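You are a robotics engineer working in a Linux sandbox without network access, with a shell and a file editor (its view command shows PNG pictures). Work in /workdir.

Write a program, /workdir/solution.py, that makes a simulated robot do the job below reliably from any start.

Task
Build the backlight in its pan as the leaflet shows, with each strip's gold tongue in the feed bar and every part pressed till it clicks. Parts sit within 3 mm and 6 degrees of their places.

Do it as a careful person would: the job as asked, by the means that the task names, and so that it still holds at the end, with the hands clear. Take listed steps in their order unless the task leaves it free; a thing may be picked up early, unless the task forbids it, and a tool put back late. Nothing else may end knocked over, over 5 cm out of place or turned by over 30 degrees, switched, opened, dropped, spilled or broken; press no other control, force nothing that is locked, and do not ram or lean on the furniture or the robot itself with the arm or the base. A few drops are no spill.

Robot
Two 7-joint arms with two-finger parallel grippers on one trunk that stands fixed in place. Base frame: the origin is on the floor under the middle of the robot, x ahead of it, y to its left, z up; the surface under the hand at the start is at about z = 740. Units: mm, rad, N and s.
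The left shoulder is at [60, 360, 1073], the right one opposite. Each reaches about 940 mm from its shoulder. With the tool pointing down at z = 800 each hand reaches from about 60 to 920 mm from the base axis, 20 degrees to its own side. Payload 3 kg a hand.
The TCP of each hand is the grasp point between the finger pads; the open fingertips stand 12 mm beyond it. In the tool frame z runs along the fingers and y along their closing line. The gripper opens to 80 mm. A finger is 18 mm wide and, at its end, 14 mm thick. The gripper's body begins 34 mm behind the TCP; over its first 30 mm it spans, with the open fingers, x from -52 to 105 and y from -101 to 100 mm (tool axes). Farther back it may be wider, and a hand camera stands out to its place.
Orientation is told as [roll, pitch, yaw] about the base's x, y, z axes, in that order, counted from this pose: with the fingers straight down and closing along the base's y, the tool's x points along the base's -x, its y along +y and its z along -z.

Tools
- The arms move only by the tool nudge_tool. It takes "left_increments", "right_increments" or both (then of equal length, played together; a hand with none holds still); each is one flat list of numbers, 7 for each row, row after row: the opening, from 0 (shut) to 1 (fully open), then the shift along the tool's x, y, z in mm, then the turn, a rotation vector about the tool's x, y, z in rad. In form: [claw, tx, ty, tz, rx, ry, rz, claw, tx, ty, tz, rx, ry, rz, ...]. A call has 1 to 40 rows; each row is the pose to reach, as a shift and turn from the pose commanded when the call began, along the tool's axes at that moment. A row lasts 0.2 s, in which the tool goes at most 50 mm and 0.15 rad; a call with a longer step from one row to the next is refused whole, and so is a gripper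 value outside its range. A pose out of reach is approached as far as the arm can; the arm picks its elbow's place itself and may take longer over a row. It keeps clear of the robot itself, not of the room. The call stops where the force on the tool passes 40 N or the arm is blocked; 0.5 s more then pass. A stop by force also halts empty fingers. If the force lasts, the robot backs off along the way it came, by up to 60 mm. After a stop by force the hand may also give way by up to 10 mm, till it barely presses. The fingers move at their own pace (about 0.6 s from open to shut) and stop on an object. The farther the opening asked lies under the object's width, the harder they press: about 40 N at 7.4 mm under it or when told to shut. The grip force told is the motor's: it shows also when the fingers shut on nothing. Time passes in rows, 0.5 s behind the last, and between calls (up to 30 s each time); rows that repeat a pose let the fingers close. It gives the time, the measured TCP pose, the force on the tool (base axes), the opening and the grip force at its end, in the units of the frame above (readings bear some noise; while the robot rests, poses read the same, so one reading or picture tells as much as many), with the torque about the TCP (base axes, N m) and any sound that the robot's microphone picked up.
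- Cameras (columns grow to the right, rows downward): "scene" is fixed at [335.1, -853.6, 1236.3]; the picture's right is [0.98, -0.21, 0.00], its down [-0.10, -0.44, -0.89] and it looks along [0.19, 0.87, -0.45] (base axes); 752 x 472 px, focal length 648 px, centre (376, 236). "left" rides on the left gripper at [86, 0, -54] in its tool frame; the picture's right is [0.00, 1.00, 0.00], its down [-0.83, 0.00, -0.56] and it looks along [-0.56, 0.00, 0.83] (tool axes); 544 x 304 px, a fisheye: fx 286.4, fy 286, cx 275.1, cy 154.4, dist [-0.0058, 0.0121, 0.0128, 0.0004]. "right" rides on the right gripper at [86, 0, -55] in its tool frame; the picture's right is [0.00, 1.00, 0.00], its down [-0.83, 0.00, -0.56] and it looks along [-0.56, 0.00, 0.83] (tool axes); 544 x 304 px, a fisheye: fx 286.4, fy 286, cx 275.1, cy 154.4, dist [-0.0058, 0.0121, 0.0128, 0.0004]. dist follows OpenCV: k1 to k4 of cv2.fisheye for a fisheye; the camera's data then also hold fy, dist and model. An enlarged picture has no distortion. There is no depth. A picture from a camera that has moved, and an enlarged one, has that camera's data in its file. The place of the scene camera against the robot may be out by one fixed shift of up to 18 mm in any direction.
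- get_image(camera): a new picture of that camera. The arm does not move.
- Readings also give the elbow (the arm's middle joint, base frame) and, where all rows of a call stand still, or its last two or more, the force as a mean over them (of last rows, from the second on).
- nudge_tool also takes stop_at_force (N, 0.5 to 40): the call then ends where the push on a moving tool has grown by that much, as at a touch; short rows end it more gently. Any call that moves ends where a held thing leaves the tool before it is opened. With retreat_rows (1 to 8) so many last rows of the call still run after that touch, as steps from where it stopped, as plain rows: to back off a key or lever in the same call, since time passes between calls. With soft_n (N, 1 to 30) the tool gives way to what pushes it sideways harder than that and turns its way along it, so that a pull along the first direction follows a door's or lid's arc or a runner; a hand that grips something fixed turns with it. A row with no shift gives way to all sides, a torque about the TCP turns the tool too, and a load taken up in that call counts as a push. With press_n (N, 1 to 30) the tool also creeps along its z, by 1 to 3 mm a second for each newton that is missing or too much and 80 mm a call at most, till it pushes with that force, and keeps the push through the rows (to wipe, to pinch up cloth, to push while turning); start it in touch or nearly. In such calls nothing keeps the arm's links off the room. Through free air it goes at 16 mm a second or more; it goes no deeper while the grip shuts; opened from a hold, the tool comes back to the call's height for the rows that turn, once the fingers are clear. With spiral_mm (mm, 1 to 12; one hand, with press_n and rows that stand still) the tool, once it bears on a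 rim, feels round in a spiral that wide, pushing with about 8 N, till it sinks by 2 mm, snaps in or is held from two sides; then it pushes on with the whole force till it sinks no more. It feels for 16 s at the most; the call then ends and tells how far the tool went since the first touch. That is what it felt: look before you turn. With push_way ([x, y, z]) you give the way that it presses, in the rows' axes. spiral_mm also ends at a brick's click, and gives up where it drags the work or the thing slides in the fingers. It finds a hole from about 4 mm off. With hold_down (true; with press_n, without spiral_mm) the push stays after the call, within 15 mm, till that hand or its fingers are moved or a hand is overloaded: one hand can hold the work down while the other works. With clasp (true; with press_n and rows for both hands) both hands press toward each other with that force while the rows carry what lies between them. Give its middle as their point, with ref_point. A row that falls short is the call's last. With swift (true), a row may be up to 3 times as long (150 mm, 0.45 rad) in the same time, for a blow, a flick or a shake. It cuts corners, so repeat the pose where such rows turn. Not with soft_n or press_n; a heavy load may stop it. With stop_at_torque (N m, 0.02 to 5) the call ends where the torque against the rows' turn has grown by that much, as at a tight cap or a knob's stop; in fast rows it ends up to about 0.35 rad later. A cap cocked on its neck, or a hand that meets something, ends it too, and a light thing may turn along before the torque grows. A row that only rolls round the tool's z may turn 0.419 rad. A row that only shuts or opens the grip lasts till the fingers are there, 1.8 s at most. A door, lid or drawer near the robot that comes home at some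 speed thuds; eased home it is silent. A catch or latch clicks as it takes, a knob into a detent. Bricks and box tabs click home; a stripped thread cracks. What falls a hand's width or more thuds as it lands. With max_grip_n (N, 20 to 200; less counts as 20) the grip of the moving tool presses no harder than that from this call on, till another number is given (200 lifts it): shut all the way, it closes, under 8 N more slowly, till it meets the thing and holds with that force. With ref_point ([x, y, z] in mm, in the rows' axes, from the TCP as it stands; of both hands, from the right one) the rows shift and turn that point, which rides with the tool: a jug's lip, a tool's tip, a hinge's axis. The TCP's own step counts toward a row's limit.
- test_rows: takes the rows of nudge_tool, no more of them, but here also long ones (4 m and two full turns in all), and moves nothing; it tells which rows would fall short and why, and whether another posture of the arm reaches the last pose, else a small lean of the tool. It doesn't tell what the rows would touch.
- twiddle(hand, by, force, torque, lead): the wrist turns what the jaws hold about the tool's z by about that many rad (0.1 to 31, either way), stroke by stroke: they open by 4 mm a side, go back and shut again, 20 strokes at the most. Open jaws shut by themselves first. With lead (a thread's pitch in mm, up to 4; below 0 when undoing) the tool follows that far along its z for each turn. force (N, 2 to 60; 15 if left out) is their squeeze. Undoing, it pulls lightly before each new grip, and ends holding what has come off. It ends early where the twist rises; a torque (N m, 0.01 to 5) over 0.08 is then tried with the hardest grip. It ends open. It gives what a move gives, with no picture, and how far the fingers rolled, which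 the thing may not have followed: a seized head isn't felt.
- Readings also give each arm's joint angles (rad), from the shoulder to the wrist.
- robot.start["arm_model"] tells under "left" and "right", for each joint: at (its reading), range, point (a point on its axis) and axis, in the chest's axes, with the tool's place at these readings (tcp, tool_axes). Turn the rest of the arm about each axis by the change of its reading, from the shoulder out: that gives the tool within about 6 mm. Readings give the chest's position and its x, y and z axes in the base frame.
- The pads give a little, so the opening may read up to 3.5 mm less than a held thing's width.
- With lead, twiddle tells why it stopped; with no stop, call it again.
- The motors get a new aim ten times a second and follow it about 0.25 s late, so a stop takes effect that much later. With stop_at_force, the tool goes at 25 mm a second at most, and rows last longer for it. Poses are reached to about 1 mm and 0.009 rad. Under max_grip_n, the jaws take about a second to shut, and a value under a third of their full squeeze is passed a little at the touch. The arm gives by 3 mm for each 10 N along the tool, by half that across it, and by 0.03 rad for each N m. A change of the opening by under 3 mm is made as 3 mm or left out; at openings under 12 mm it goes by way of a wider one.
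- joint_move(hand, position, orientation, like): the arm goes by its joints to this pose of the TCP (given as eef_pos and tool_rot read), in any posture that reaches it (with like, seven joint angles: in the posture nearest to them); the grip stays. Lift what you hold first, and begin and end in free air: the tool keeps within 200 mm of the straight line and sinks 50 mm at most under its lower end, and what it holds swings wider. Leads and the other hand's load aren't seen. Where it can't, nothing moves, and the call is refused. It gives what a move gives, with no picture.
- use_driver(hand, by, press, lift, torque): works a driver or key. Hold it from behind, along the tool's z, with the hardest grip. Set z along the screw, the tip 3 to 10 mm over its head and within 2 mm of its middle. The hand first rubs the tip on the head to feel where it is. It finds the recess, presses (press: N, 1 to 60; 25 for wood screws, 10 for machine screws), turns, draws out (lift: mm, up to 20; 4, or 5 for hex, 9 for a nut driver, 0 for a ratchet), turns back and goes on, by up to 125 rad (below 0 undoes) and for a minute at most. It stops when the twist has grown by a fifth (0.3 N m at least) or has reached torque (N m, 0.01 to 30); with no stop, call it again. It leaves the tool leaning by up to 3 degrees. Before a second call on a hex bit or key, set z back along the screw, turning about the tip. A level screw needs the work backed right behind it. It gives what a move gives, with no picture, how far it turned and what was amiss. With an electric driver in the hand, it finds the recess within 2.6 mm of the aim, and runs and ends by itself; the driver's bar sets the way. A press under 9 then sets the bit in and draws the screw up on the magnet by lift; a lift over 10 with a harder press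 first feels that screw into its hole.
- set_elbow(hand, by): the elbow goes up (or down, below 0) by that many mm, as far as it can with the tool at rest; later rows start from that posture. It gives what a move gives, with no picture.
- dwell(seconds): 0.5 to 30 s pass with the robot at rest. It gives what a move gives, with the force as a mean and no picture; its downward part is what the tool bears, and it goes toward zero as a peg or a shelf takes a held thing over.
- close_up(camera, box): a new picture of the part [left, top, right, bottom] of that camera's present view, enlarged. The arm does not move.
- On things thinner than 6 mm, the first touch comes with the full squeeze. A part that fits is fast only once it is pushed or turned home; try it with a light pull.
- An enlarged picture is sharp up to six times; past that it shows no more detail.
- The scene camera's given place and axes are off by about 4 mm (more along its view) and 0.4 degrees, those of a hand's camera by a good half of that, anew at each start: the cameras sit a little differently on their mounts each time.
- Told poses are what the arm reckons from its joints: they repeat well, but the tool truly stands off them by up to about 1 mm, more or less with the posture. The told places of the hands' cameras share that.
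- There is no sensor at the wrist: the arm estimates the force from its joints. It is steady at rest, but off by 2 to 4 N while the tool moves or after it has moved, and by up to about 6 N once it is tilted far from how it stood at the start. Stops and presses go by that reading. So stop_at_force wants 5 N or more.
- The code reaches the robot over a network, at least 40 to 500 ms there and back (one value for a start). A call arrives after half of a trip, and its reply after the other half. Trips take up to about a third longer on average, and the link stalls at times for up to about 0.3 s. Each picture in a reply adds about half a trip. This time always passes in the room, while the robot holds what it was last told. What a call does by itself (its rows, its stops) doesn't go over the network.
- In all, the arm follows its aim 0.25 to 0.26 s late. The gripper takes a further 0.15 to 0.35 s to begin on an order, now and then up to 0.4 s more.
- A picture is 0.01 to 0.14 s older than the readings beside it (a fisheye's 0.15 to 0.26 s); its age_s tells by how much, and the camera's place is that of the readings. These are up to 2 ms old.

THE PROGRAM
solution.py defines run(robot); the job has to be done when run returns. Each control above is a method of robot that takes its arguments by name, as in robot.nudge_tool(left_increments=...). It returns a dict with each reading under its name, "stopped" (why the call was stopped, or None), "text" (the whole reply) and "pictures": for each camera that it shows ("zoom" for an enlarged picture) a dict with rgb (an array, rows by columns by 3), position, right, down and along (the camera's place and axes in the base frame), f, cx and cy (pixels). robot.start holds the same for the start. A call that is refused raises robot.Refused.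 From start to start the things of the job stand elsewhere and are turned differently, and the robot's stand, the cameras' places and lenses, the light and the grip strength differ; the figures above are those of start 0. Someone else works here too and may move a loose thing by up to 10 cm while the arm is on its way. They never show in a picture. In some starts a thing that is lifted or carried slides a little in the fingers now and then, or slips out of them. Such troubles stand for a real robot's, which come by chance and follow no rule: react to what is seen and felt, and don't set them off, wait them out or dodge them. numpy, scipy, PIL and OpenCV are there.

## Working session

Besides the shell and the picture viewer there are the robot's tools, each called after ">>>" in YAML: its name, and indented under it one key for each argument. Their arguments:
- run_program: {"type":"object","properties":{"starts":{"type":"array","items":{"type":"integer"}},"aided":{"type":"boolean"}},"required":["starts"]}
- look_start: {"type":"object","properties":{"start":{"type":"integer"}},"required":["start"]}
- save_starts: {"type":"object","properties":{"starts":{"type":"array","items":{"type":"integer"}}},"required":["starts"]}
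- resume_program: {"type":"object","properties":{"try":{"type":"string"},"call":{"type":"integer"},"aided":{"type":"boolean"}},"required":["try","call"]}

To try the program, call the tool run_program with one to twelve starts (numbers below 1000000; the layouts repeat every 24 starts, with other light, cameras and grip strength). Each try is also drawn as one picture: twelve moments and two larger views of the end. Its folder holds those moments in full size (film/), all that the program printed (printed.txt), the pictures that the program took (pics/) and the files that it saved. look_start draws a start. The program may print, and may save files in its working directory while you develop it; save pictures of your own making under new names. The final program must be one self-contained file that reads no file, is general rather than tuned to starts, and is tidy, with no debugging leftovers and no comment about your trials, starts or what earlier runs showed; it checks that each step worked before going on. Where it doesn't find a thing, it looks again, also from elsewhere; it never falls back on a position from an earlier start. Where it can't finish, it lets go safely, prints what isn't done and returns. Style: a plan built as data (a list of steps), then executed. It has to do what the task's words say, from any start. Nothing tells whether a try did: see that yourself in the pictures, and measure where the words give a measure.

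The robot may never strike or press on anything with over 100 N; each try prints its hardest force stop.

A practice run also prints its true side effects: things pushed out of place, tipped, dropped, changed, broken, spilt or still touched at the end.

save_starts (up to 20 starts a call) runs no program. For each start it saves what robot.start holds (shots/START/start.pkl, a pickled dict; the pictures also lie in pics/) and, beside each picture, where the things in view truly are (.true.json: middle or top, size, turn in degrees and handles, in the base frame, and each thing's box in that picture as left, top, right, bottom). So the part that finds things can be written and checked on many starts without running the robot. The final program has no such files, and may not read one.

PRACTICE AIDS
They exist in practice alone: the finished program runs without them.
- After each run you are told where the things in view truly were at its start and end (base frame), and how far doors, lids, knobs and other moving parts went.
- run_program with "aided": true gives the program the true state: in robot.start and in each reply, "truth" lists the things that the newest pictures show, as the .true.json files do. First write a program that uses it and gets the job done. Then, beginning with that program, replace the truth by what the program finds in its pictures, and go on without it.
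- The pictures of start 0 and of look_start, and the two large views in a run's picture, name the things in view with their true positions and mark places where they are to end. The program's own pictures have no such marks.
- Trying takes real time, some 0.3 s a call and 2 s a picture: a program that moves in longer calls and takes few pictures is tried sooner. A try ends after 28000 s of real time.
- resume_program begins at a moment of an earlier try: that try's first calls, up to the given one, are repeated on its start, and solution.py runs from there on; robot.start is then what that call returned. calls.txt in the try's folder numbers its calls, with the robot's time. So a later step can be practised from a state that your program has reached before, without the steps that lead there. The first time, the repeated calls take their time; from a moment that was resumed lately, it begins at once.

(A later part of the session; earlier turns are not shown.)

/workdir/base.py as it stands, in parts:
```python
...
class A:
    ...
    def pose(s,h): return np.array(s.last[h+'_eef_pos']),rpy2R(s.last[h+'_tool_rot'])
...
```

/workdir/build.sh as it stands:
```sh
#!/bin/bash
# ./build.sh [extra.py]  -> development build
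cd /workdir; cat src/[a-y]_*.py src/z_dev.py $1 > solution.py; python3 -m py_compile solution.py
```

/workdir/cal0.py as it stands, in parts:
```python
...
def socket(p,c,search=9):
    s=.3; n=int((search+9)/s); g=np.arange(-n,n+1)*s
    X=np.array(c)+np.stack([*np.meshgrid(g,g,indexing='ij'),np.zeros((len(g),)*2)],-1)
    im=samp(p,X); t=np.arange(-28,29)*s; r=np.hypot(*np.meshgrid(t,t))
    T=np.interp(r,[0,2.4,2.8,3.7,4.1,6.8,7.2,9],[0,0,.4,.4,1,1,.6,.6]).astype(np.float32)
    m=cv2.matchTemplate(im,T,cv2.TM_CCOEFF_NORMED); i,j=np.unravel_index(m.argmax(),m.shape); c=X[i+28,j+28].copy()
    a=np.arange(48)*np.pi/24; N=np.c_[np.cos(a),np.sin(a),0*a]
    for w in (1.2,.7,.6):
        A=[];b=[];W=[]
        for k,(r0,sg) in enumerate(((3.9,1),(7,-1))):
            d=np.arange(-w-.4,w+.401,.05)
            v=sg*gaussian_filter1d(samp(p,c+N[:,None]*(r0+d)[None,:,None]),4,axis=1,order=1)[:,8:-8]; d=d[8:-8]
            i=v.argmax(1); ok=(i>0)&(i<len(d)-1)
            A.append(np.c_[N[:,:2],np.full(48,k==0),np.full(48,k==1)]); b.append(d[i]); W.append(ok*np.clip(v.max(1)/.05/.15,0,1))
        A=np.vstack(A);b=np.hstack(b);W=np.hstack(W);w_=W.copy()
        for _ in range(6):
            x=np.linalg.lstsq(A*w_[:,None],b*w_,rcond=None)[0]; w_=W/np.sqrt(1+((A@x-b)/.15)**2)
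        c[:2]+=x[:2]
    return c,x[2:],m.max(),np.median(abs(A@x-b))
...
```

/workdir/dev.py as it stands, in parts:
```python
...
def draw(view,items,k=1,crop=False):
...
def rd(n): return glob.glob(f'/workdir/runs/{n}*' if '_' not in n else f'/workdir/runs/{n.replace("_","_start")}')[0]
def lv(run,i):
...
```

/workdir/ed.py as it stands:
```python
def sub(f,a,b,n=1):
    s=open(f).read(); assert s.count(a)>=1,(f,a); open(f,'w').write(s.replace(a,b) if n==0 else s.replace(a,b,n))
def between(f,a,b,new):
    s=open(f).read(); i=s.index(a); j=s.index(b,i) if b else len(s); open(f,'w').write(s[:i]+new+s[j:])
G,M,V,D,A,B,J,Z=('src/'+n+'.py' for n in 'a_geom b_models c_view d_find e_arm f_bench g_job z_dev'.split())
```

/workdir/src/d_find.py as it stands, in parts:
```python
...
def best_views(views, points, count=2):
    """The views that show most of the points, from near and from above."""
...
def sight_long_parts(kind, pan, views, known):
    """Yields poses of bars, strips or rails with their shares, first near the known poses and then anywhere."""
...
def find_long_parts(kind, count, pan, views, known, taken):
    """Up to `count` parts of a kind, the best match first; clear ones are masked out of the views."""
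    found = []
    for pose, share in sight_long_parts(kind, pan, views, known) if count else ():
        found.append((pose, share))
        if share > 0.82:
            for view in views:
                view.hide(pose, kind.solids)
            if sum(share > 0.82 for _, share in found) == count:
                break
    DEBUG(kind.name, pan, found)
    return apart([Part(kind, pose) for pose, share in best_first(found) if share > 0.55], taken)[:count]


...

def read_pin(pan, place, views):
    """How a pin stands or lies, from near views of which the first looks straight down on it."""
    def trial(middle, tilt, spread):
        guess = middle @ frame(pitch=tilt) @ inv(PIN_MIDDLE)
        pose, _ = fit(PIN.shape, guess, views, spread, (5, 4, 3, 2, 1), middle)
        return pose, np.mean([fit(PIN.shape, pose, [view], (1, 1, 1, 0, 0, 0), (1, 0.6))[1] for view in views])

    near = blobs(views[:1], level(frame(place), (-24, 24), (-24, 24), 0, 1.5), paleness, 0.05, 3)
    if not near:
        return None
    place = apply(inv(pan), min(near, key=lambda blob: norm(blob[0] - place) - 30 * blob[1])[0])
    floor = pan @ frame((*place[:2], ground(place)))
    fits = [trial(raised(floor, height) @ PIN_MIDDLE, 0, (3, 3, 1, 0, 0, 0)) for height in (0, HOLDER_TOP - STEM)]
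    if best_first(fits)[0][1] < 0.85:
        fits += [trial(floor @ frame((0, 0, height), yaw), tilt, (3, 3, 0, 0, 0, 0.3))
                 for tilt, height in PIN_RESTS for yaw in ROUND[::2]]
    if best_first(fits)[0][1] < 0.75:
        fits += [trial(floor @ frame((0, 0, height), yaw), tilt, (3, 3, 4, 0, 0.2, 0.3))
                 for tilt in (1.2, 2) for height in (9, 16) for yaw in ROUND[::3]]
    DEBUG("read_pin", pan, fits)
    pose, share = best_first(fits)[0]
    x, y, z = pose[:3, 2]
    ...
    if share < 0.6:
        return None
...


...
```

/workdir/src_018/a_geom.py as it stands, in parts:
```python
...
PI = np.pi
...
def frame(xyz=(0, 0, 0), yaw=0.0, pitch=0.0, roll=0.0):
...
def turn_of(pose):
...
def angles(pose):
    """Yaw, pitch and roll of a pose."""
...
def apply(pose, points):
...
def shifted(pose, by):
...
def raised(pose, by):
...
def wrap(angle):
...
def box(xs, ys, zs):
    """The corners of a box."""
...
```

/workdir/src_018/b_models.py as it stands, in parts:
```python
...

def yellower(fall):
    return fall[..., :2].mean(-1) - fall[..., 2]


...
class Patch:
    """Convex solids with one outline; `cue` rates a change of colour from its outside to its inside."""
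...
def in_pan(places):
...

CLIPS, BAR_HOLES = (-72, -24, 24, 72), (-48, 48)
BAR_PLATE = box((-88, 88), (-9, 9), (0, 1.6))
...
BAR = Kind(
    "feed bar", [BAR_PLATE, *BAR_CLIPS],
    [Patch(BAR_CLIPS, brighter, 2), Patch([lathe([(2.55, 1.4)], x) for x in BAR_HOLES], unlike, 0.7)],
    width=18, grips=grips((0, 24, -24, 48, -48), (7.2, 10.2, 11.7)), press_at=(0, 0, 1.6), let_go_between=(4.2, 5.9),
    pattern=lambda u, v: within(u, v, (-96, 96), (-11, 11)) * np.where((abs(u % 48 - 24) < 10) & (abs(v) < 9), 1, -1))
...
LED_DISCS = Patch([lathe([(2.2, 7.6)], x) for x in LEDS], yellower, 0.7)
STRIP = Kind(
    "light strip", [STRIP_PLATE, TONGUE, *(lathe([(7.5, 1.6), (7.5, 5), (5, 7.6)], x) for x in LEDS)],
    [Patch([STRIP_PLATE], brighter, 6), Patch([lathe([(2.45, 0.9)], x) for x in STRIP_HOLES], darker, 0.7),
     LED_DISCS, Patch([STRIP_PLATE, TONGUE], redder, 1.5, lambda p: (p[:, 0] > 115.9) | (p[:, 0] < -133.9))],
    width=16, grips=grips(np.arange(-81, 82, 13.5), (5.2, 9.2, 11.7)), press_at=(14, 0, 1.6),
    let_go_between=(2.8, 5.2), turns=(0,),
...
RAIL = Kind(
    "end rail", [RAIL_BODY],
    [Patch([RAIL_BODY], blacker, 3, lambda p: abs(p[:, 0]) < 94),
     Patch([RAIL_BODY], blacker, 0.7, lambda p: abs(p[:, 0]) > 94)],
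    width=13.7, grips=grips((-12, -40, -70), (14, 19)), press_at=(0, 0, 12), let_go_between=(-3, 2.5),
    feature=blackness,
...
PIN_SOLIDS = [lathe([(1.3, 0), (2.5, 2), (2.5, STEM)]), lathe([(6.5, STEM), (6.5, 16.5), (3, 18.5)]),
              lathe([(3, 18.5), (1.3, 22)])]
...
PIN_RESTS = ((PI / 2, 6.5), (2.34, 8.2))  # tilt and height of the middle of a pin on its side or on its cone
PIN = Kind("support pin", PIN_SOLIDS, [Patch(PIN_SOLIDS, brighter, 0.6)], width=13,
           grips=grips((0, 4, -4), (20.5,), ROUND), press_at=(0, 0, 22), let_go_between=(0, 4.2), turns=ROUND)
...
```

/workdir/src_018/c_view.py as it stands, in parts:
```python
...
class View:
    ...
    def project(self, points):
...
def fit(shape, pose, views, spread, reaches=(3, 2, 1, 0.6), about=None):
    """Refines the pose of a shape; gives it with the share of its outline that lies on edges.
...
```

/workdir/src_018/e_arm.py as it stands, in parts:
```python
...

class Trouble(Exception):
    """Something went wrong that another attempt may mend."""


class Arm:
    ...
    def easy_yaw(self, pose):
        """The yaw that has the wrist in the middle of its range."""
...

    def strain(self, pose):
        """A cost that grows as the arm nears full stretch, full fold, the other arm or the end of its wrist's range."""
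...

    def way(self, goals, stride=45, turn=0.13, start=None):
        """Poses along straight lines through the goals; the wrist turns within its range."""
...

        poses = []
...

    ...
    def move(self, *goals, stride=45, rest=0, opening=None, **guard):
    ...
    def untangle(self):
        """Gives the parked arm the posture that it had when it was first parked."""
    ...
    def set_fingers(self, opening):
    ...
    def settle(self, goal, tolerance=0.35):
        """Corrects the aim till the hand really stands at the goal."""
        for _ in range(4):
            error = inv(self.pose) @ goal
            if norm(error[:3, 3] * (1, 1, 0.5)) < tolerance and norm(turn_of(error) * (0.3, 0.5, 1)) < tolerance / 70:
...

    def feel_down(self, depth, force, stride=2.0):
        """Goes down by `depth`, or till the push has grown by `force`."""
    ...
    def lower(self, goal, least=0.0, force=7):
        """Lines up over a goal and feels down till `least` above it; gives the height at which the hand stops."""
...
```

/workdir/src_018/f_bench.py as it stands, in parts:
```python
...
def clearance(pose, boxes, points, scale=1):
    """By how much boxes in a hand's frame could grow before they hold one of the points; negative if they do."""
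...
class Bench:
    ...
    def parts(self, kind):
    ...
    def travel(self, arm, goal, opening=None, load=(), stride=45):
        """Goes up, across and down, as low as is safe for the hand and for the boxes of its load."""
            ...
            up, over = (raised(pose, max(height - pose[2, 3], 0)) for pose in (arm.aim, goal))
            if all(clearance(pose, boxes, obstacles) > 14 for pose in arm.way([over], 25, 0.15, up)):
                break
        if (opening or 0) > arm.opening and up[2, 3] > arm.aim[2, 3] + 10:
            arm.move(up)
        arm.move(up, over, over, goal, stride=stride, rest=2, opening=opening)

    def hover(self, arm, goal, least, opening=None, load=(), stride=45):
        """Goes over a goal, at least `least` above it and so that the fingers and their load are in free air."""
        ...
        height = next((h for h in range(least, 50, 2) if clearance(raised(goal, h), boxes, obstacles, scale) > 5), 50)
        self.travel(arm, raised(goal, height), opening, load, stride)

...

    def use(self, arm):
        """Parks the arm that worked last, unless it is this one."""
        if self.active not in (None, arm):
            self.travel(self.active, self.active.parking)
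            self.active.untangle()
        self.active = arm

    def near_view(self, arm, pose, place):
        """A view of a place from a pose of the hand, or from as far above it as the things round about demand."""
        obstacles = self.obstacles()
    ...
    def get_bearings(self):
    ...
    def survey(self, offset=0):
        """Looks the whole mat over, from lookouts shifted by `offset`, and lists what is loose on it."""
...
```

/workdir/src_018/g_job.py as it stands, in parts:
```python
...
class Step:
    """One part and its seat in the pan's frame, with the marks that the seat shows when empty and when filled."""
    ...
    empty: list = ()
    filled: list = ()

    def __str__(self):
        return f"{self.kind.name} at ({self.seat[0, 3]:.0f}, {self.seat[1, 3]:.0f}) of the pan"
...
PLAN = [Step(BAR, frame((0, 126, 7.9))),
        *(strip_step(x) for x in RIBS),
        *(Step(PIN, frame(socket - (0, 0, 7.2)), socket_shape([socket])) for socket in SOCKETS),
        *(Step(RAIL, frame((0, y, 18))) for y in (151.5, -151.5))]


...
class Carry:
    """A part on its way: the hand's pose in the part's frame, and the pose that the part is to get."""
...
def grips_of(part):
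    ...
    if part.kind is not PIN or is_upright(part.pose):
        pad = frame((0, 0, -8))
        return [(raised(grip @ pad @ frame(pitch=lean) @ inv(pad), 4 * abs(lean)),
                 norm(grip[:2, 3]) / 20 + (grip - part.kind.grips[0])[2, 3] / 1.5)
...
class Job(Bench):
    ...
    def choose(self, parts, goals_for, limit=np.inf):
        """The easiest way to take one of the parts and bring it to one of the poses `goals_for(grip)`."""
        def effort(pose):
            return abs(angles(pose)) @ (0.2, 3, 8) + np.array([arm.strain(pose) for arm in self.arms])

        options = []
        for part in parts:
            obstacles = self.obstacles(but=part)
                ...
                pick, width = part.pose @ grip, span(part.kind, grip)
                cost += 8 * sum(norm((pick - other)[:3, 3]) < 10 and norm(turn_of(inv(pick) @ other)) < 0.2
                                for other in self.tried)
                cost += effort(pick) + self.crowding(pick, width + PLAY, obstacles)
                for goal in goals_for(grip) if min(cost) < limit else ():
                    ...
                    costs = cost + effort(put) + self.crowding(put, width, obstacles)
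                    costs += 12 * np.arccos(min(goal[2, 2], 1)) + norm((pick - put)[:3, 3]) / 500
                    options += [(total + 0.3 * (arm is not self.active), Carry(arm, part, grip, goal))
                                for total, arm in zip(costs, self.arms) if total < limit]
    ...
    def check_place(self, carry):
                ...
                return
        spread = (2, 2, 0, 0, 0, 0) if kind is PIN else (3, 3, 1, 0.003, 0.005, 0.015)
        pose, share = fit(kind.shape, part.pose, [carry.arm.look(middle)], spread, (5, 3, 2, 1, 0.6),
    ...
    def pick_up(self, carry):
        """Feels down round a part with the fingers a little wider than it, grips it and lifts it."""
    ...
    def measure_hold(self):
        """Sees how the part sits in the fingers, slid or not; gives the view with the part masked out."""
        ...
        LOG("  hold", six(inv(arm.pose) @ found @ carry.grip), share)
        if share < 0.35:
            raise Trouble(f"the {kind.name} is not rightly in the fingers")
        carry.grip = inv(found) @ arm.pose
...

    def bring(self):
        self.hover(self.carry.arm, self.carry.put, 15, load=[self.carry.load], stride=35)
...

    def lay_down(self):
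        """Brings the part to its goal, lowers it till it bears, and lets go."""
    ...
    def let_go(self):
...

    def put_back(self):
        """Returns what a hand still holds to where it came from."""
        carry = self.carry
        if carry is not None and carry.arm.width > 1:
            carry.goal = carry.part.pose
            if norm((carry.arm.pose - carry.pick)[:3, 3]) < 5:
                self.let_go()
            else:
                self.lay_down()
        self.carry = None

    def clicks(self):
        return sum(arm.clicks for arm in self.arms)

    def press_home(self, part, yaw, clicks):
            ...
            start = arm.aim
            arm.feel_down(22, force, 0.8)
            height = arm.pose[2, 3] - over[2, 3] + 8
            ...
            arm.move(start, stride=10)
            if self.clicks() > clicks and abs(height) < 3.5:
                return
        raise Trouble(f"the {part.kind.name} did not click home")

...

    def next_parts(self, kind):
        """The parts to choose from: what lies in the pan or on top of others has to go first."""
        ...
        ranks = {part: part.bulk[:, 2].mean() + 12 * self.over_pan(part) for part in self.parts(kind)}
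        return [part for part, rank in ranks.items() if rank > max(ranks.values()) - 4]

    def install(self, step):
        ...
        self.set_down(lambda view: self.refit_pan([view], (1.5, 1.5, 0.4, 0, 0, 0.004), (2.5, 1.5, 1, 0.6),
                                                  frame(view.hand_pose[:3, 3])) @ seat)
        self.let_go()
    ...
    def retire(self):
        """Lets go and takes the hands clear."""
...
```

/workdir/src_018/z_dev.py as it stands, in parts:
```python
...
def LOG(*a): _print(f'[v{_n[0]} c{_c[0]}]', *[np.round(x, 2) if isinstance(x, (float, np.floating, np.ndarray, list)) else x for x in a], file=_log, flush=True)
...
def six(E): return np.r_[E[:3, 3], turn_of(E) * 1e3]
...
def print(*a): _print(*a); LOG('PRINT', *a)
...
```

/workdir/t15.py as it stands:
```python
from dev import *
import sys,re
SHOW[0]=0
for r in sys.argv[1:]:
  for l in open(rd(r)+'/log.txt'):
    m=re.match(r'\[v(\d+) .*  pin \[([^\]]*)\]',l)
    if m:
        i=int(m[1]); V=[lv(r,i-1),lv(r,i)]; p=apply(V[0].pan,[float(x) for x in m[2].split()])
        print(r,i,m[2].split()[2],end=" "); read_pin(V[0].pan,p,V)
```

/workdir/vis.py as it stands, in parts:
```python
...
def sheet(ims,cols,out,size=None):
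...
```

View /workdir/pics/a.png

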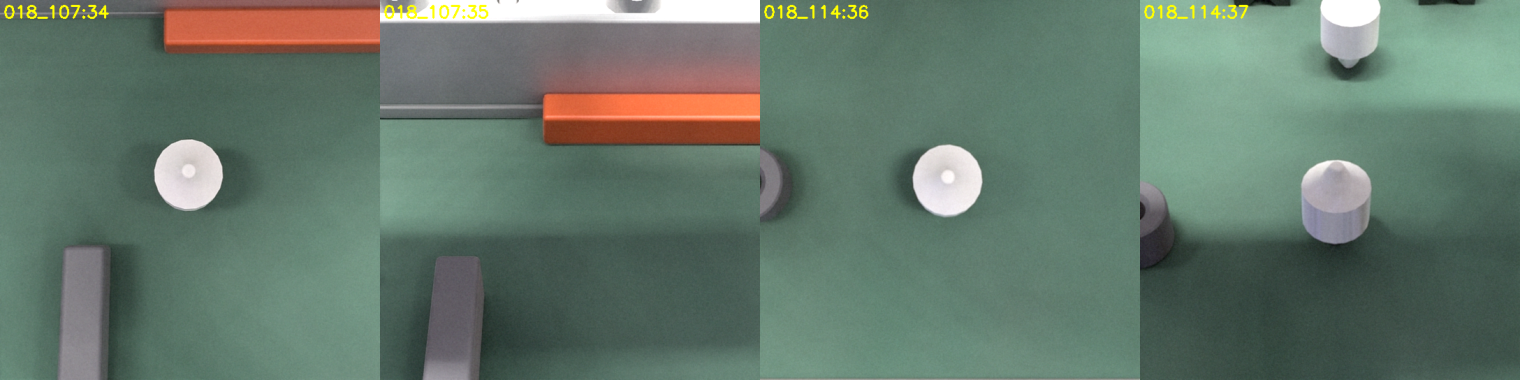

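```bash
cd /workdir && export OMP_NUM_THREADS=1 OPENBLAS_NUM_THREADS=1; python3 - <<'E'
from ed import *
sub(M,'''def yellower(fall):''','''def paler(fall):
    return fall[..., ::2].mean(-1)


def yellower(fall):''')
sub(M,'Patch(PIN_SOLIDS, brighter, 0.6)','Patch(PIN_SOLIDS, paler, 0.6)')
between(A,'    def strain(self, pose):','    def way(self','''    def stretch(self, pose):
        """The distance from the shoulder to the wrist, which lies behind the TCP and beside the hand's axis."""
        x, y, z = (self.shoulder - pose[:3, 3]) @ pose[:3, :3]
        return np.hypot(np.hypot(x, y) - WRIST_BESIDE, z - WRIST_BEHIND)

    def strain(self, pose):
        """A cost that grows as the arm nears full stretch, full fold, the other arm or the end of its wrist's range."""
        stretch, wrist = self.stretch(pose), apply(pose, (0, 0, WRIST_BEHIND))
        across = norm((wrist - self.shoulder * (1, -1, 1))[:2])
        roll = abs(wrap(angles(pose)[0] - self.easy_yaw(pose)))
        excess = [(stretch - 612) / 45, (FOLDED + 15 - stretch) / 22, (290 - across) / 45,
                  (-self.sign * wrist[1] - 50) / 130, (roll - 2.2) / 0.25]
        return (np.maximum(excess, 0) ** 2).sum()

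    def route(self, start, goal):
        """Poses from one to another, on a line that bends away from the shoulder where the arm would fold up."""
        def unfolded(pose):
            away = (pose[:3, 3] - self.shoulder) * (1, 1, 0)
            return pose if self.stretch(pose) > FOLDED else unfolded(shifted(pose, 4 * away / norm(away)))

        return [*map(unfolded, self.way([goal], 34, 0.12, start)[:-1]), goal]

''')
sub(A,'''class Trouble(Exception):''','''WRIST_BEHIND, WRIST_BESIDE, FOLDED = 207, 88, 235


class Trouble(Exception):''')
sub(B,'''            if all(clearance(pose, boxes, obstacles) > 14 for pose in arm.way([over], 25, 0.15, up)):
                break''','''            route = arm.route(up, over)
            if all(clearance(pose, boxes, obstacles) > 14 for pose in route):
                break''')
sub(B,'arm.move(up, over, over, goal,','arm.move(up, *route, over, goal,')
# choose
sub(J,'''        def effort(pose):
            return abs(angles(pose)) @ (0.2, 3, 8) + np.array([arm.strain(pose) for arm in self.arms])
''','''        def effort(pose):
            failures = sum(norm((pose - other)[:3, 3]) < 10 and norm(turn_of(inv(pose) @ other)) < 0.2
                           for other in self.tried)
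            return 6 * failures + abs(angles(pose)) @ (0.2, 3, 8) + np.array([arm.strain(pose) for arm in self.arms])
''')
between(J,'                cost += 8 * sum(norm((pick - other)','                cost += effort(pick)','')
sub(J,'''                    costs += 12 * np.arccos(min(goal[2, 2], 1)) + norm((pick - put)[:3, 3]) / 500
''','''                    tilt = np.arccos(min(goal[2, 2], 1))
                    costs += 8 * tilt + 4 * tilt ** 2 + norm((pick - put)[:3, 3]) / 500
''')
sub(J,'spread = (2, 2, 0, 0, 0, 0) if kind is PIN','spread = (1.5, 1.5, 1, 0, 0, 0) if kind is PIN')
sub(J,'if share < 0.35:\n            raise Trouble(f"the {kind.name} is not rightly','if share < (0.25 if kind is PIN else 0.35):\n            raise Trouble(f"the {kind.name} is not rightly')
sub(J,'for _ in range(4):\n            while unseen','for _ in range(6):\n            while unseen')
E
grep -n "stride=" src/*.py | cut -c1-150
```

```text
src/e_arm.py:59:    def way(self, goals, stride=45, turn=0.13, start=None):
src/e_arm.py:82:    def move(self, *goals, stride=45, rest=0, opening=None, **guard):
src/e_arm.py:120:            self.move(self.aim @ error, stride=5, rest=2, stop_at_force=12)
src/e_arm.py:124:    def feel_down(self, depth, force, stride=2.0):
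src/f_bench.py:62:    def travel(self, arm, goal, opening=None, load=(), stride=45):
src/f_bench.py:74:        arm.move(up, *route, over, goal, stride=stride, rest=2, opening=opening)
src/f_bench.py:76:    def hover(self, arm, goal, least, opening=None, load=(), stride=45):
src/g_job.py:182:        arm.move(raised(arm.aim, 25), stride=5, stop_at_force=15)
src/g_job.py:212:        self.hover(self.carry.arm, self.carry.put, 15, load=[self.carry.load], stride=35)
src/g_job.py:227:            arm.move(raised(arm.aim, (over - arm.aim)[2, 3]), stride=8, rest=2)
src/g_job.py:240:        arm.move(raised(arm.aim, 24), stride=8)
src/g_job.py:267:            arm.move(start, stride=10)
```

```bash
cd /workdir && export OMP_NUM_THREADS=1 OPENBLAS_NUM_THREADS=1; python3 - <<'E'
from ed import *
sub(A,'self.way([goal], 34, 0.12, start)','self.way([goal], 40, 0.12, start)')
sub(B,'opening=None, load=(), stride=45):','opening=None, load=()):',0)
sub(B,'goal, stride=stride, rest=2, opening=opening)','goal, rest=2, opening=opening)')
sub(B,'opening, load, stride)','opening, load)')
between(J,'    def bring(self):','    def lay_down(self):','''    def bring(self, aside=(0, 0, 0)):
        self.tried.append(self.carry.put)
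        self.hover(self.carry.arm, shifted(self.carry.put, aside), 15, load=[self.carry.load])

    def set_down(self, measure_seat, aside=(0, 0, 0)):
        """Brings the part over its seat, lines it up by sight and lowers it till it is in."""
        carry, arm, kind = self.carry, self.carry.arm, self.carry.part.kind
        lowest, highest = kind.let_go_between
        self.bring(aside)
        over = arm.aim
        for miss in MISSES:
            seat = measure_seat(self.measure_hold())
            height = arm.lower(seat @ carry.grip @ frame((*miss, 0)), lowest, force=7 if kind is RAIL else 10)
            LOG("  down", height, six(inv(seat @ carry.grip) @ arm.pose), self.clicks())
            if height < highest:
                carry.goal = seat
                return
            arm.move(raised(arm.aim, (over - arm.aim)[2, 3]), over, stride=8, rest=2)
        raise Trouble(f"the {kind.name} does not go into its seat")

''')
sub(J,'''        *(Step(RAIL, frame((0, y, 18))) for y in (151.5, -151.5))]
''','''        *(Step(RAIL, frame((0, 151.5 * side, 18)), aside=(0, 20 * side, 0)) for side in (1, -1))]

# Shifts that are tried in turn when a part does not drop into its seat.
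MISSES = ((0, 0), (0.8, 0), (-0.8, 0), (1.8, 0), (-1.8, 0), (0, 1.2), (0, -1.2), (3, 0), (-3, 0))
''')
sub(J,'''    filled: list = ()
''','''    filled: list = ()
    aside: tuple = (0, 0, 0)  # how far from the seat the held part has a plain background to be measured against
''')
sub(J,'''frame(view.hand_pose[:3, 3])) @ seat)''','''frame(view.hand_pose[:3, 3])) @ seat, step.aside)''')
sub(J,'arm.feel_down(22, force, 0.8)','arm.feel_down(8 + 0.7 * force, force, 0.85)')
sub(J,'''            if self.clicks() > clicks and abs(height) < 3.5:
                return
''','''            if abs(height) > 3.5:
                raise Trouble(f"the {part.kind.name} does not lie in its seat")
            if self.clicks() > clicks:
                return
''')
sub(D,'''    found = []
    for pose, share in sight_long_parts(kind, pan, views, known) if count else ():
        found.append((pose, share))
''','''    found = []
    for pose, share in sight_long_parts(kind, pan, views, known) if count else ():
        bulk = apply(inv(pan) @ pose, kind.bulk)
        if bulk[:, 2].min() > (32 if in_pan(bulk).any() else 22):
            continue
        found.append((pose, share))
''')
E
grep -h "press 24" runs/01[678]*/log.txt | awk '$5>2.5||$5<-2.5' | sed 's/  */ /g' | head -20; (python3 t15.py 018_{96,98,106,109,104,114} > /tmp/a.txt & python3 t15.py 018_{105,107,110,101,119} > /tmp/b.txt; wait); cat /tmp/a.txt /tmp/b.txt | sed 's/[][]/ /g' | awk '$11<0.95{printf " %s %s>%.1f(%.2f%s)",$1,$3,$7,$11,($10>0.95?"":" L")}'
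```

```text
[v54 c250] press 24 6.09 5
[v49 c270] press 24 -2.86 3
[v53 c298] press 24 5.06 5
[v53 c343] press 24 4.89 [ 0.71 -0.32] 0 [-0.6 -2.2 4.6]
[v86 c532] press 24 4.39 [ 0.72 -1.04] 0 [ 0.8 -1. -0.3]
[v36 c168] press 24 6.87 [ 0.46 -1.11] 0 [ 0.8 0.1 -1. ]
 018_96 8.2>8.2(0.93 L) 018_96 6.5>6.5(0.81 L) 018_98 6.5>6.5(0.84 L) 018_98 6.5>6.5(0.87 L) 018_106 6.5>6.5(0.94 L) 018_109 -5.5>-5.5(0.87 L) 018_109 6.5>6.5(0.87 L) 018_104 11.7>10.1(0.94) 018_114 11.7>11.7(0.72) 018_107 14.7>14.4(0.64)
```

```bash
cd /workdir && export OMP_NUM_THREADS=1 OPENBLAS_NUM_THREADS=1; cat > t16.py <<'E'
from dev import *
import sys,re
ims=[]
for a in sys.argv[1:]:
  r,i=a.split(':'); i=int(i)
  for l in open(rd(r)+'/log.txt'):
    m=re.match(r'\[v(\d+) .*  pin \[([^\]]*)\]',l)
    if m and int(m[1])==i:
        V=[lv(r,i-1),lv(r,i)]; p=apply(V[0].pan,[float(x) for x in m[2].split()])
        P=read_pin(V[0].pan,p,V); ims+=[draw(v,[(P,PIN.shape)] if P is not None else [],1,True) for v in V]
sheet(ims,6,'/workdir/pics/a.png',240)
E
grep -E "0\.8[0-9]$" /tmp/a.txt | cut -c1-14; python3 t16.py 018_114:37 $(grep -E "0\.8[14]$" /tmp/a.txt | awk '{print $1":"$2}')
```

```text
018_96 56 6.5 
018_98 50 6.5 
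018_98 71 6.5 
018_109 35 -5.
018_109 50 6.5
  pin [-166.2  -259.39   11.69] [0. 0. 1.] 0.72
  pin [-130.58  274.51    6.5 ] [-0. -1.  0.] 0.81
  pin [-158.74 -266.32    6.5 ] [-0.  1.  0.] 0.84
```

View /workdir/pics/a.png

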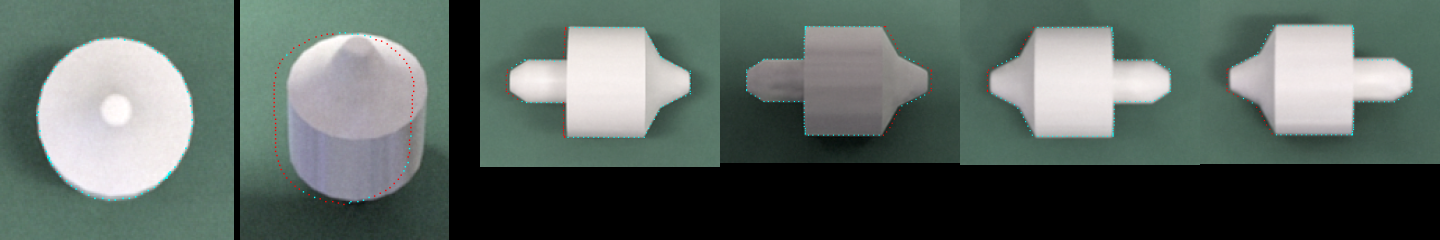

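```bash
cd /workdir && export OMP_NUM_THREADS=1 OPENBLAS_NUM_THREADS=1; python3 - <<'E'
from ed import *
between(B,'    def use(self, arm):','    def near_view','''    def use(self, arm):
        """Parks every arm but this one."""
        for other in self.arms:
            if other is not arm and norm((other.pose - other.parking)[:3, 3]) > 40:
                self.travel(other, other.parking)
                other.untangle()
        self.active = arm

''')
between(J,'    def put_back(self):','    def clicks(self):','''    def put_back(self):
        """Returns what a hand still holds to where it came from or, if that has failed, lowers it where it is."""
        carry = self.carry
        if carry is not None and carry.arm.width > 1:
            failed_before, carry.goal = carry.goal is carry.part.pose, carry.part.pose
            if failed_before:
                carry.arm.feel_down((carry.arm.pose - self.pan)[2, 3], 7, stride=9)
            if failed_before or norm((carry.arm.pose - carry.pick)[:3, 3]) < 5:
                self.let_go()
            else:
                self.lay_down()
        self.carry = None

''')
sub(J,'''        self.tried.append(self.carry.put)
''','''        self.use(self.carry.arm)
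        self.tried.append(self.carry.put)
''')
sub(M,'''CLIPS, BAR_HOLES =''','''OVERTURN = frame((0, 0, 1.6), roll=PI)  # lays the plate of a bar or a strip on its back

CLIPS, BAR_HOLES =''')
sub(J,'''        pad = frame((0, 0, -8))
        return [(raised(grip''','''        pad, side = frame((0, 0, -8)), OVERTURN if is_overturned(part.pose) else frame()
        return [(side @ raised(grip''')
sub(D,'''def read_pin(''','''def is_overturned(pose):
    return pose[2, 2] < 0


def read_pin(''')
sub(J,'''    def next_parts(self, kind):''','''    def turn_over(self, part):
        """Passes an overturned part from one hand to the other, which lays it across the pan."""
        kind, given = part.kind, self.choose([part], lambda grip: [MEETING @ inv(grip)])
        if given is None:
            raise Trouble(f"no hand gets at the overturned {kind.name}")
        giver, taker = sorted(self.arms, key=lambda arm: arm is not given.arm)
        heading = frame(yaw=PI * (given.grip[0, 0] < 0))
        on_edge = MEETING @ frame(roll=giver.sign * PI / 2) @ heading
        grip = next(grip for grip in kind.grips if (heading @ grip)[0, 0] > 0 and abs((grip - given.grip)[0, 3]) > 40)
        self.pick_up(given)
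        self.travel(giver, on_edge @ given.grip, load=[given.load])
        taker.move(on_edge @ raised(grip, 50), rest=2, opening=kind.width + 20)
        taker.move(giver.pose @ inv(given.grip) @ grip, stride=5, rest=2, stop_at_force=15)
        taker.set_fingers(0)
        LOG("  taken", taker.width, giver.width, six(inv(giver.pose @ inv(given.grip) @ grip) @ taker.pose), giver.joints, taker.joints, _last[0]['left_ft_force'])
        emptied = giver if abs(taker.width - giver.width) < 2.5 else taker
        emptied.set_fingers(kind.width + 20)
        if emptied is taker:
            raise Trouble(f"the {kind.name} was not handed over")
        part.pose = self.pan @ frame((0, 35, 26 if kind is STRIP else 11.3)) @ heading
        self.carry = Carry(taker, part, grip, part.pose.copy())
        giver.move(giver.aim @ frame((0, 0, 50)))
        self.lay_down()

    def next_parts(self, kind):''')
sub(J,'''        return [part for part, rank in ranks.items() if rank > max(ranks.values()) - 4]
''','''        due = [part for part, rank in ranks.items() if rank > max(ranks.values()) - 4]
        upright = [part for part in due if not is_overturned(part.pose)]
        if due and not upright:
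            self.turn_over(due[0])
        return upright or due[:1]
''')
sub(J,'''# Shifts that are tried''','''MEETING = frame((500, 0, 1020))  # where one hand passes a part to the other

# Shifts that are tried''')
E
cat > t17.py <<'E'
from dev import *
import sys,re
def surveys(r): return [int(m[1]) for l in open(rd(r)+'/log.txt') if (m:=re.match(r'\[v(\d+) c\d+\] survey.*trip',l))]
for r in sys.argv[1:]:
  for e in surveys(r)[:2]:
    V=[lv(r,i) for i in range(e-9,e+1)]; pan=V[0].pan
    P=find_long_parts(STRIP,4,pan,V,[],[]); V=[lv(r,i) for i in range(e-9,e+1)]
    print(r,e,*['%.2f'%fit([LED_DISCS],p.pose,best_views(V,p.bulk,3),(1,1,1,0,0,0),(1.5,0.8))[1] for p in P])
E
(python3 t17.py 018_{96,98,106,109,104,114} > /tmp/a.txt & python3 t17.py 018_{105,107,110,101,119,99} > /tmp/b.txt; wait); cat /tmp/a.txt /tmp/b.txt; cat x_drop.py
```

```text
018_96 19 1.00 1.00 1.00 1.00
018_98 19 1.00 1.00 1.00 1.00
018_106 19 0.99 0.97 0.96 0.98
018_109 19 1.00 1.00 1.00 1.00
018_104 19 1.00 1.00 0.99 0.95
018_114 19 1.00 1.00 0.98 1.00
018_105 19 1.00 1.00 1.00 1.00
018_107 19 1.00 1.00 1.00 0.99
018_110 19 1.00 1.00 1.00 1.00
018_101 19 1.00 1.00 0.99 1.00
018_119 19 1.00 0.99 1.00 1.00
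018_99 19 1.00 1.00 1.00 1.00
018_99 34 1.00 1.00 1.00 0.00
def _run(robot):
    job = Job(robot); job.locate_pan()
    for arm in job.arms: job.calibrate(arm)
    rng = np.random.default_rng(int(abs(robot.start['left_eef_pos'][0]*10)))
    def shots():
        a = _n[0] + 1
        for arm in sorted(job.arms, key=lambda arm: arm is not job.active):
            for x, y, z, lean in LOOKOUTS: job.view_from(arm, (x, y * arm.sign, z), 0, lean)
        pickle.dump(robot.get_image(camera='scene')['truth'], open(f'truth{a:03d}.pkl', 'wb'))
    def drop(kind, lo=.3):
        try:
            step = [s for s in PLAN if s.kind is kind][sum(p.kind is kind for p in job.seated):]
            step = step[rng.integers(len(step))]; seat = job.pan @ step.seat
            parts = job.standing_pin() if kind is PIN else [p for p in job.loose if p.kind is kind]
            c = job.choose(parts, lambda g: [facing(seat, g)] if kind is PIN else [seat @ frame(yaw=t) @ g for t in kind.turns], in_pan=True)
            job.loose.remove(c.part); job.pick_up(c)
            up, over = (raised(p, job.pan[2, 3] + 62 - p[2, 3]) for p in (c.pick, c.put))
            w = c.arm.way([over], 10, .05, up); c.arm.move(up, w[int(rng.uniform(lo, .98) * len(w))], rest=1)
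            c.arm.set_fingers(40); job.carry = None
        except Exception as e: print('x', repr(e)); job.carry = None
    job.survey()
    if rng.random() < .5:
        drop(BAR); drop(RAIL, .1); shots(); drop(STRIP, .1); drop(STRIP); shots()
    else:
        for s in PLAN[:4]: job.install(s)
        drop(STRIP, .6); drop(PIN, .5); drop(PIN, .5); drop(PIN, .1); shots(); drop(RAIL); drop(RAIL); shots()
```

```bash
cd /workdir && cat > x_flip.py <<'E'

def flip(job, part, back):
    origin = part.pose.copy()
    part.pose = part.pose @ OVERTURN
    cp, ld = job.check_place, job.lay_down
    job.check_place = lambda c: None
    def lay():
        if back:
            c = job.carry
            c.goal = min((origin @ frame((0, 0, 8), t) for t in (0, PI)), key=lambda g: c.arm.strain(g @ c.grip))
        else: job.carry.goal = raised(job.carry.goal, 7 * (part.kind is BAR))
        ld()
    job.lay_down = lay
    try: job.turn_over(part)
    except job.mishaps as e: print('x', e); job.put_back()
    job.check_place, job.lay_down = cp, ld
    part.pose = origin; job.tried = []
def _run(robot):
    job = Job(robot, PLAN); job.get_bearings(); job.survey()
    odd = job.pan[1, 3] > -60
    flip(job, job.parts(BAR)[0], odd)
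    flip(job, job.parts(STRIP)[0], False) if odd else None
    job.survey(); job.retire()
E
./build.sh x_flip.py
```

```text
(no output)
```

>>> run_program:
  starts: [0,3,9,2]

```text
start 0: the program ran to its end; ended at 261 s after 98 calls; force stops 0; side effects: none; picture: runs/019_start0/film.png
truly, at the start (base frame, mm): green feed bar middle [469.0, 40.0, 769.0], turned 0.0 degrees; short light strip middle [639.0, 104.0, 768.0], turned 0.0 degrees; short light strip middle [639.0, 150.0, 768.0], turned -180.0 degrees; short light strip middle [639.0, 196.0, 768.0], turned 0.0 degrees; short light strip middle [639.0, -284.0, 768.0], turned -180.0 degrees; white support pin middle [450.0, -289.0, 760.0], turned -145.0 degrees; white support pin middle [503.0, 43.0, 763.0], turned 81.0 degrees; white support pin middle [443.0, -80.0, 763.0], turned 1.0 degrees; white support pin middle [512.0, -132.0, 763.0], turned 133.0 degrees; white support pin middle [472.0, -364.0, 763.0], turned -75.0 degrees; black end rail middle [637.0, -332.0, 758.0], turned -90.0 degrees; black end rail middle [637.0, -378.0, 758.0], turned -90.0 degrees; blue screen spray middle [472.0, -440.0, 795.0], turned -90.0 degrees; red screen brush middle [468.0, 322.0, 785.0], turned -90.0 degrees; green polish jar middle [472.0, 262.0, 769.0], turned -90.0 degrees; yellow swab tube middle [468.0, -498.0, 780.0], turned -90.0 degrees
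truly, at the end (base frame, mm): green feed bar middle [634.0, -52.0, 763.0], turned 90.0 degrees; short light strip middle [639.0, 104.0, 768.0], turned 0.0 degrees; short light strip middle [639.0, 150.0, 768.0], turned -180.0 degrees; short light strip middle [639.0, 196.0, 768.0], turned 0.0 degrees; short light strip middle [639.0, -284.0, 768.0], turned -180.0 degrees; white support pin middle [450.0, -289.0, 760.0], turned -145.0 degrees; white support pin middle [503.0, 43.0, 763.0], turned 81.0 degrees; white support pin middle [443.0, -80.0, 763.0], turned 1.0 degrees; white support pin middle [512.0, -132.0, 763.0], turned 133.0 degrees; white support pin middle [472.0, -364.0, 763.0], turned -75.0 degrees; black end rail middle [637.0, -332.0, 758.0], turned -90.0 degrees; black end rail middle [637.0, -378.0, 758.0], turned -90.0 degrees; blue screen spray middle [472.0, -440.0, 795.0], turned -90.0 degrees; yellow swab tube middle [468.0, -498.0, 780.0], turned -90.0 degrees; red screen brush middle [468.0, 322.0, 785.0], turned -90.0 degrees; grey replacement remote middle [537.0, 555.0, 749.0], turned 2.0 degrees
seated 0 real 460 cpu 42

start 3: the program ran to its end; ended at 287 s after 115 calls; force stops 0; side effects: none; picture: runs/019_start3/film.png
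truly, at the start (base frame, mm): green feed bar middle [319.0, 140.0, 769.0], turned 0.0 degrees; short light strip middle [489.0, 204.0, 768.0], turned 0.0 degrees; short light strip middle [489.0, 250.0, 768.0], turned 180.0 degrees; short light strip middle [489.0, 296.0, 768.0], turned 0.0 degrees; short light strip middle [489.0, -184.0, 768.0], turned 180.0 degrees; white support pin middle [358.0, 142.0, 763.0], turned -28.0 degrees; white support pin middle [334.0, 8.0, 763.0], turned -63.0 degrees; white support pin middle [345.0, -33.0, 763.0], turned 90.0 degrees; white support pin middle [292.0, -53.0, 763.0], turned 176.0 degrees; white support pin middle [364.0, -95.0, 763.0], turned -89.0 degrees; black end rail middle [487.0, -232.0, 758.0], turned -90.0 degrees; black end rail middle [487.0, -278.0, 758.0], turned -90.0 degrees; backlight leaflet middle [732.0, 10.0, 885.0], turned -90.0 degrees; screen care caddy middle [502.0, 435.0, 755.0], turned -90.0 degrees; orange dust blower middle [632.0, -355.0, 792.0], turned -90.0 degrees; red screen brush middle [318.0, 422.0, 785.0], turned -90.0 degrees
truly, at the end (base frame, mm): green feed bar middle [318.0, 140.0, 761.0], turned 0.0 degrees; short light strip middle [484.0, 44.0, 779.0], turned 0.0 degrees; short light strip middle [489.0, 250.0, 768.0], turned 180.0 degrees; short light strip middle [489.0, 296.0, 768.0], turned 0.0 degrees; short light strip middle [489.0, -184.0, 768.0], turned 180.0 degrees; white support pin middle [358.0, 142.0, 763.0], turned -28.0 degrees; white support pin middle [334.0, 8.0, 763.0], turned -63.0 degrees; white support pin middle [345.0, -33.0, 763.0], turned 90.0 degrees; white support pin middle [292.0, -53.0, 763.0], turned 176.0 degrees; white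 support pin middle [364.0, -95.0, 763.0], turned -89.0 degrees; black end rail middle [487.0, -232.0, 758.0], turned -90.0 degrees; black end rail middle [487.0, -278.0, 758.0], turned -90.0 degrees; red screen brush middle [318.0, 422.0, 785.0], turned -90.0 degrees; yellow swab tube middle [318.0, -398.0, 780.0], turned -90.0 degrees; blue screen spray middle [322.0, -340.0, 795.0], turned -90.0 degrees; green polish jar middle [322.0, 362.0, 769.0], turned -90.0 degrees
seated 0 real 517 cpu 52

start 9: the program ran to its end; ended at 291 s after 113 calls; force stops 0; side effects: none; picture: runs/019_start9/film.png
truly, at the start (base frame, mm): green feed bar middle [519.0, 190.0, 769.0], turned 0.0 degrees; short light strip middle [689.0, 254.0, 768.0], turned 0.0 degrees; short light strip middle [689.0, 300.0, 768.0], turned -180.0 degrees; short light strip middle [689.0, 346.0, 768.0], turned 0.0 degrees; short light strip middle [689.0, -134.0, 768.0], turned -180.0 degrees; white support pin middle [554.0, -37.0, 763.0], turned 97.0 degrees; white support pin middle [546.0, -83.0, 763.0], turned -39.0 degrees; white support pin middle [488.0, 25.0, 763.0], turned -128.0 degrees; white support pin middle [536.0, -188.0, 763.0], turned 77.0 degrees; white support pin middle [565.0, -221.0, 763.0], turned -11.0 degrees; black end rail middle [685.0, -172.0, 758.0], turned 84.0 degrees; black end rail middle [696.0, -228.0, 758.0], turned -94.0 degrees; blue screen spray middle [522.0, -290.0, 795.0], turned -90.0 degrees; yellow swab tube middle [518.0, -348.0, 780.0], turned -90.0 degrees; green polish jar middle [522.0, 412.0, 769.0], turned -90.0 degrees; red screen brush middle [518.0, 472.0, 785.0], turned -90.0 degrees
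truly, at the end (base frame, mm): green feed bar middle [518.0, 158.0, 762.0], turned 0.0 degrees; short light strip middle [689.0, 254.0, 768.0], turned 0.0 degrees; short light strip middle [689.0, 300.0, 768.0], turned -180.0 degrees; short light strip middle [689.0, 346.0, 768.0], turned 0.0 degrees; short light strip middle [686.0, 95.0, 779.0], turned -180.0 degrees; white support pin middle [554.0, -37.0, 763.0], turned 97.0 degrees; white support pin middle [546.0, -83.0, 763.0], turned -39.0 degrees; white support pin middle [488.0, 25.0, 763.0], turned -128.0 degrees; white support pin middle [536.0, -188.0, 763.0], turned 77.0 degrees; white support pin middle [565.0, -221.0, 763.0], turned -11.0 degrees; black end rail middle [685.0, -172.0, 758.0], turned 84.0 degrees; black end rail middle [696.0, -228.0, 758.0], turned -94.0 degrees; red screen brush middle [518.0, 472.0, 785.0], turned -90.0 degrees; green polish jar middle [522.0, 412.0, 769.0], turned -90.0 degrees; yellow swab tube middle [518.0, -348.0, 780.0], turned -90.0 degrees; blue screen spray middle [522.0, -290.0, 795.0], turned -90.0 degrees
x the right arm was stopped in row 22 (right hand): the held thing left the tool; the commanded pose is now the measured one
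seated 0 real 510 cpu 50

start 2: the program ran to its end; ended at 223 s after 88 calls; force stops 0; side effects: none; picture: runs/019_start2/film.png
truly, at the start (base frame, mm): green feed bar middle [319.0, 40.0, 769.0], turned 0.0 degrees; short light strip middle [489.0, 104.0, 768.0], turned 0.0 degrees; short light strip middle [489.0, 150.0, 768.0], turned -180.0 degrees; short light strip middle [489.0, 196.0, 768.0], turned 0.0 degrees; short light strip middle [489.0, -284.0, 768.0], turned -180.0 degrees; white support pin middle [288.0, -9.0, 763.0], turned -94.0 degrees; white support pin middle [359.0, -244.0, 763.0], turned -108.0 degrees; white support pin middle [375.0, -360.0, 763.0], turned 87.0 degrees; white support pin middle [350.0, -144.0, 763.0], turned 156.0 degrees; white support pin middle [266.0, -224.0, 746.0], turned 88.0 degrees; black end rail middle [487.0, -332.0, 758.0], turned -90.0 degrees; black end rail middle [565.0, -369.0, 758.0], turned 94.0 degrees; backlight leaflet middle [732.0, -90.0, 885.0], turned -90.0 degrees; backlight pan middle [485.0, -90.0, 765.0], turned -90.0 degrees; screen care caddy middle [502.0, 335.0, 755.0], turned -90.0 degrees; green job board middle [557.0, -90.0, 752.0], turned -90.0 degrees
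truly, at the end (base frame, mm): green feed bar middle [485.0, -55.0, 763.0], turned 90.0 degrees; short light strip middle [489.0, 104.0, 768.0], turned 0.0 degrees; short light strip middle [489.0, 150.0, 768.0], turned -180.0 degrees; short light strip middle [489.0, 196.0, 768.0], turned 0.0 degrees; short light strip middle [489.0, -284.0, 768.0], turned -180.0 degrees; white support pin middle [288.0, -9.0, 763.0], turned -94.0 degrees; white support pin middle [359.0, -244.0, 763.0], turned -108.0 degrees; white support pin middle [375.0, -360.0, 763.0], turned 87.0 degrees; white support pin middle [350.0, -144.0, 763.0], turned 156.0 degrees; white support pin middle [266.0, -224.0, 746.0], turned 88.0 degrees; black end rail middle [487.0, -332.0, 758.0], turned -90.0 degrees; black end rail middle [565.0, -369.0, 758.0], turned 94.0 degrees; blue screen spray middle [322.0, -440.0, 795.0], turned -90.0 degrees; yellow swab tube middle [318.0, -498.0, 780.0], turned -90.0 degrees; red screen brush middle [318.0, 322.0, 785.0], turned -90.0 degrees; grey replacement remote middle [387.0, 555.0, 749.0], turned 2.0 degrees
seated 0 real 410 cpu 44
```

```bash
cd /workdir && export OMP_NUM_THREADS=1 OPENBLAS_NUM_THREADS=1; grep -h "taken\|untangled\|EVENT" runs/019*/log.txt | sed 's/  */ /g' | cut -c1-210; grep survey runs/019*/log.txt | cut -c1-150; python3 - <<'E'
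from dev import *
import re
ims=[]
for r,p in (('019_0',(0,38,12)),('019_3',(-167,130,10)),('019_9',(-167,98,10)),('019_2',(0,35,12))):
    e=[int(m[1]) for l in open(rd(r)+'/log.txt') if (m:=re.match(r'\[v(\d+) c\d+\] survey',l))][-1]
    V=[lv(r,i) for i in range(e-9,e+1)]; pan=V[0].pan
    pts=apply(pan@frame(p,0 if p[0]==0 else PI/2),box((-100,100),(-40,40),(0,10)))
    v=best_views(V,pts)[0]; u=v.project(pts); a=np.maximum(u.min(0),0).astype(int); b=u.max(0).astype(int)
    ims.append(draw(v,[])[::-1,::-1][a[1]:b[1],a[0]:b[0]][::-1,::-1].copy())
sheet(ims,4,'pics/a.png',400)
E
```

```text
[v19 c58] taken 17.1 17.1 [ 0.06 0.33 -0.09 0.73 -2.53 -0.9 ] [-0.78 0.38 1.24 2.4 2.1 0.92 -1.28] [ 2.14 -0.91 -1.65 2.42 1.47 0.6 -1.13] [-1. 1. 1.1]
[v19 c62] untangled [-0.2 -0.79 -0.2 2.82 -0.16 1.12 -0.27] [ 0.1 -0.3 0. -4. -2.01 3. ]
[v24 c87] untangled [-0.15 -0.8 -0.24 2.81 -0.19 1.12 -0.24] [ 0.2 0. -0.3 0. 0. 0. ]
[v19 c58] taken 17.2 17.2 [ 0.08 -0.1 0.14 2.51 -2.2 2.79] [-0.02 0.09 0.47 2.5 2.23 1.18 -1.16] [ 2.19 -1.46 -1.63 2.32 0.52 0.25 -0.49] [-1.1 -2.7 0.4]
[v24 c77] untangled [-0.02 -0.83 -0.37 2.8 -0.29 1.15 -0.15] [ 0.2 -0.1 0.2 -3. -0. 2. ]
[v19 c57] taken 17.2 17.2 [ 0.16 -0.29 0.09 -0.6 -4.04 -1.1 ] [ 0.35 0.13 0.08 2.44 2.21 1.2 -1.13] [ 2.13 -1.24 -1.58 2.45 1.21 0.31 -1.02] [2.2 0.8 5.5]
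[v19 c80] taken 15.2 15.2 [ 0.03 0.12 0.26 3.21 -1.76 1.71] [ 2.33 -1.32 -1.96 2.48 -0.97 -0.57 0.91] [ 0.52 0.01 -0.09 2.6 1.95 1.36 -1.08] [ 3.9 -1.2 2.3]
[v19 c84] untangled [-0.17 -0.8 -0.22 2.81 -0.18 1.12 -0.26] [-0.1 0. -0.3 0. 0. -2. ]
[v19 c62] taken 16.8 17.1 [-0.32 0.98 -0.24 -1.25 -4.64 -3.14] [ 1.02 0.09 -0.56 2.51 2.26 1.23 -1.12] [ 1. 0.36 -0.72 2.24 1.96 1.56 -0.9 ] [-2.1 -2.1 3.9]
[v19 c66] EVENT nudge_tool None stopped in row 22 (right hand): the held thing left the tool; the commanded pose is now the measured one
[v19 c81] taken 14.9 15.0 [-1.37 -1.78 -0.72 0.84 -2.06 3.26] [ 1.37 0.12 -0.92 2.51 2.28 1.26 -1.09] [ 1.1 0. -0.66 2.61 1.96 1.36 -1.08] [-1.7 -2.1 5. ]
[v24 c102] untangled [-0.19 -0.8 -0.2 2.82 -0.17 1.11 -0.26] [ 0. 0.3 -0.3 5. 0. 0. ]
runs/019_start0/log.txt:[v19 c42] survey trip(4,194,12) trip(4,-193,12) trip(4,240,12) trip(4,286,12)  bar(-166,130,12) rail(2,-241,0) rail(2,-287,0) 
runs/019_start0/log.txt:[v29 c97] survey trip(4,-194,12) trip(4,194,13) trip(4,240,13) trip(4,286,12) rail(2,-241,0) rail(2,-287,0)  pin(-132,132,0)  
runs/019_start2/log.txt:[v19 c42] survey trip(4,-194,12) trip(4,194,12) trip(4,240,12) trip(4,286,12)  bar(-166,130,13) rail(2,-242,0) rail(80,-279,0)
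runs/019_start2/log.txt:[v29 c87] survey trip(4,-194,12) trip(4,194,12) trip(4,240,12) trip(4,286,12) rail(2,-242,0) rail(80,-279,0)  pin(-126,-154,0)
runs/019_start3/log.txt:[v19 c42] survey trip(4,194,12) trip(4,240,12) trip(4,-194,13) trip(4,286,12)  bar(-166,130,13) rail(2,-242,0) rail(2,-288,0) 
runs/019_start3/log.txt:[v29 c114] survey trip(4,-194,13) trip(4,240,12) trip(4,286,13) trip(-1,35,30)  bar(-167,129,12) rail(2,-242,0) rail(2,-288,0)
runs/019_start9/log.txt:[v19 c42] survey trip(3,-194,13) trip(4,194,12) trip(4,240,12) trip(5,286,11)  bar(-166,131,12) rail(10,-289,0) rail(-1,-232,0
runs/019_start9/log.txt:[v29 c112] survey trip(4,194,13) trip(4,286,12) trip(4,240,13) trip(1,35,30) rail(10,-289,0) rail(-0,-232,0)  pin(-150,-248,0)
```

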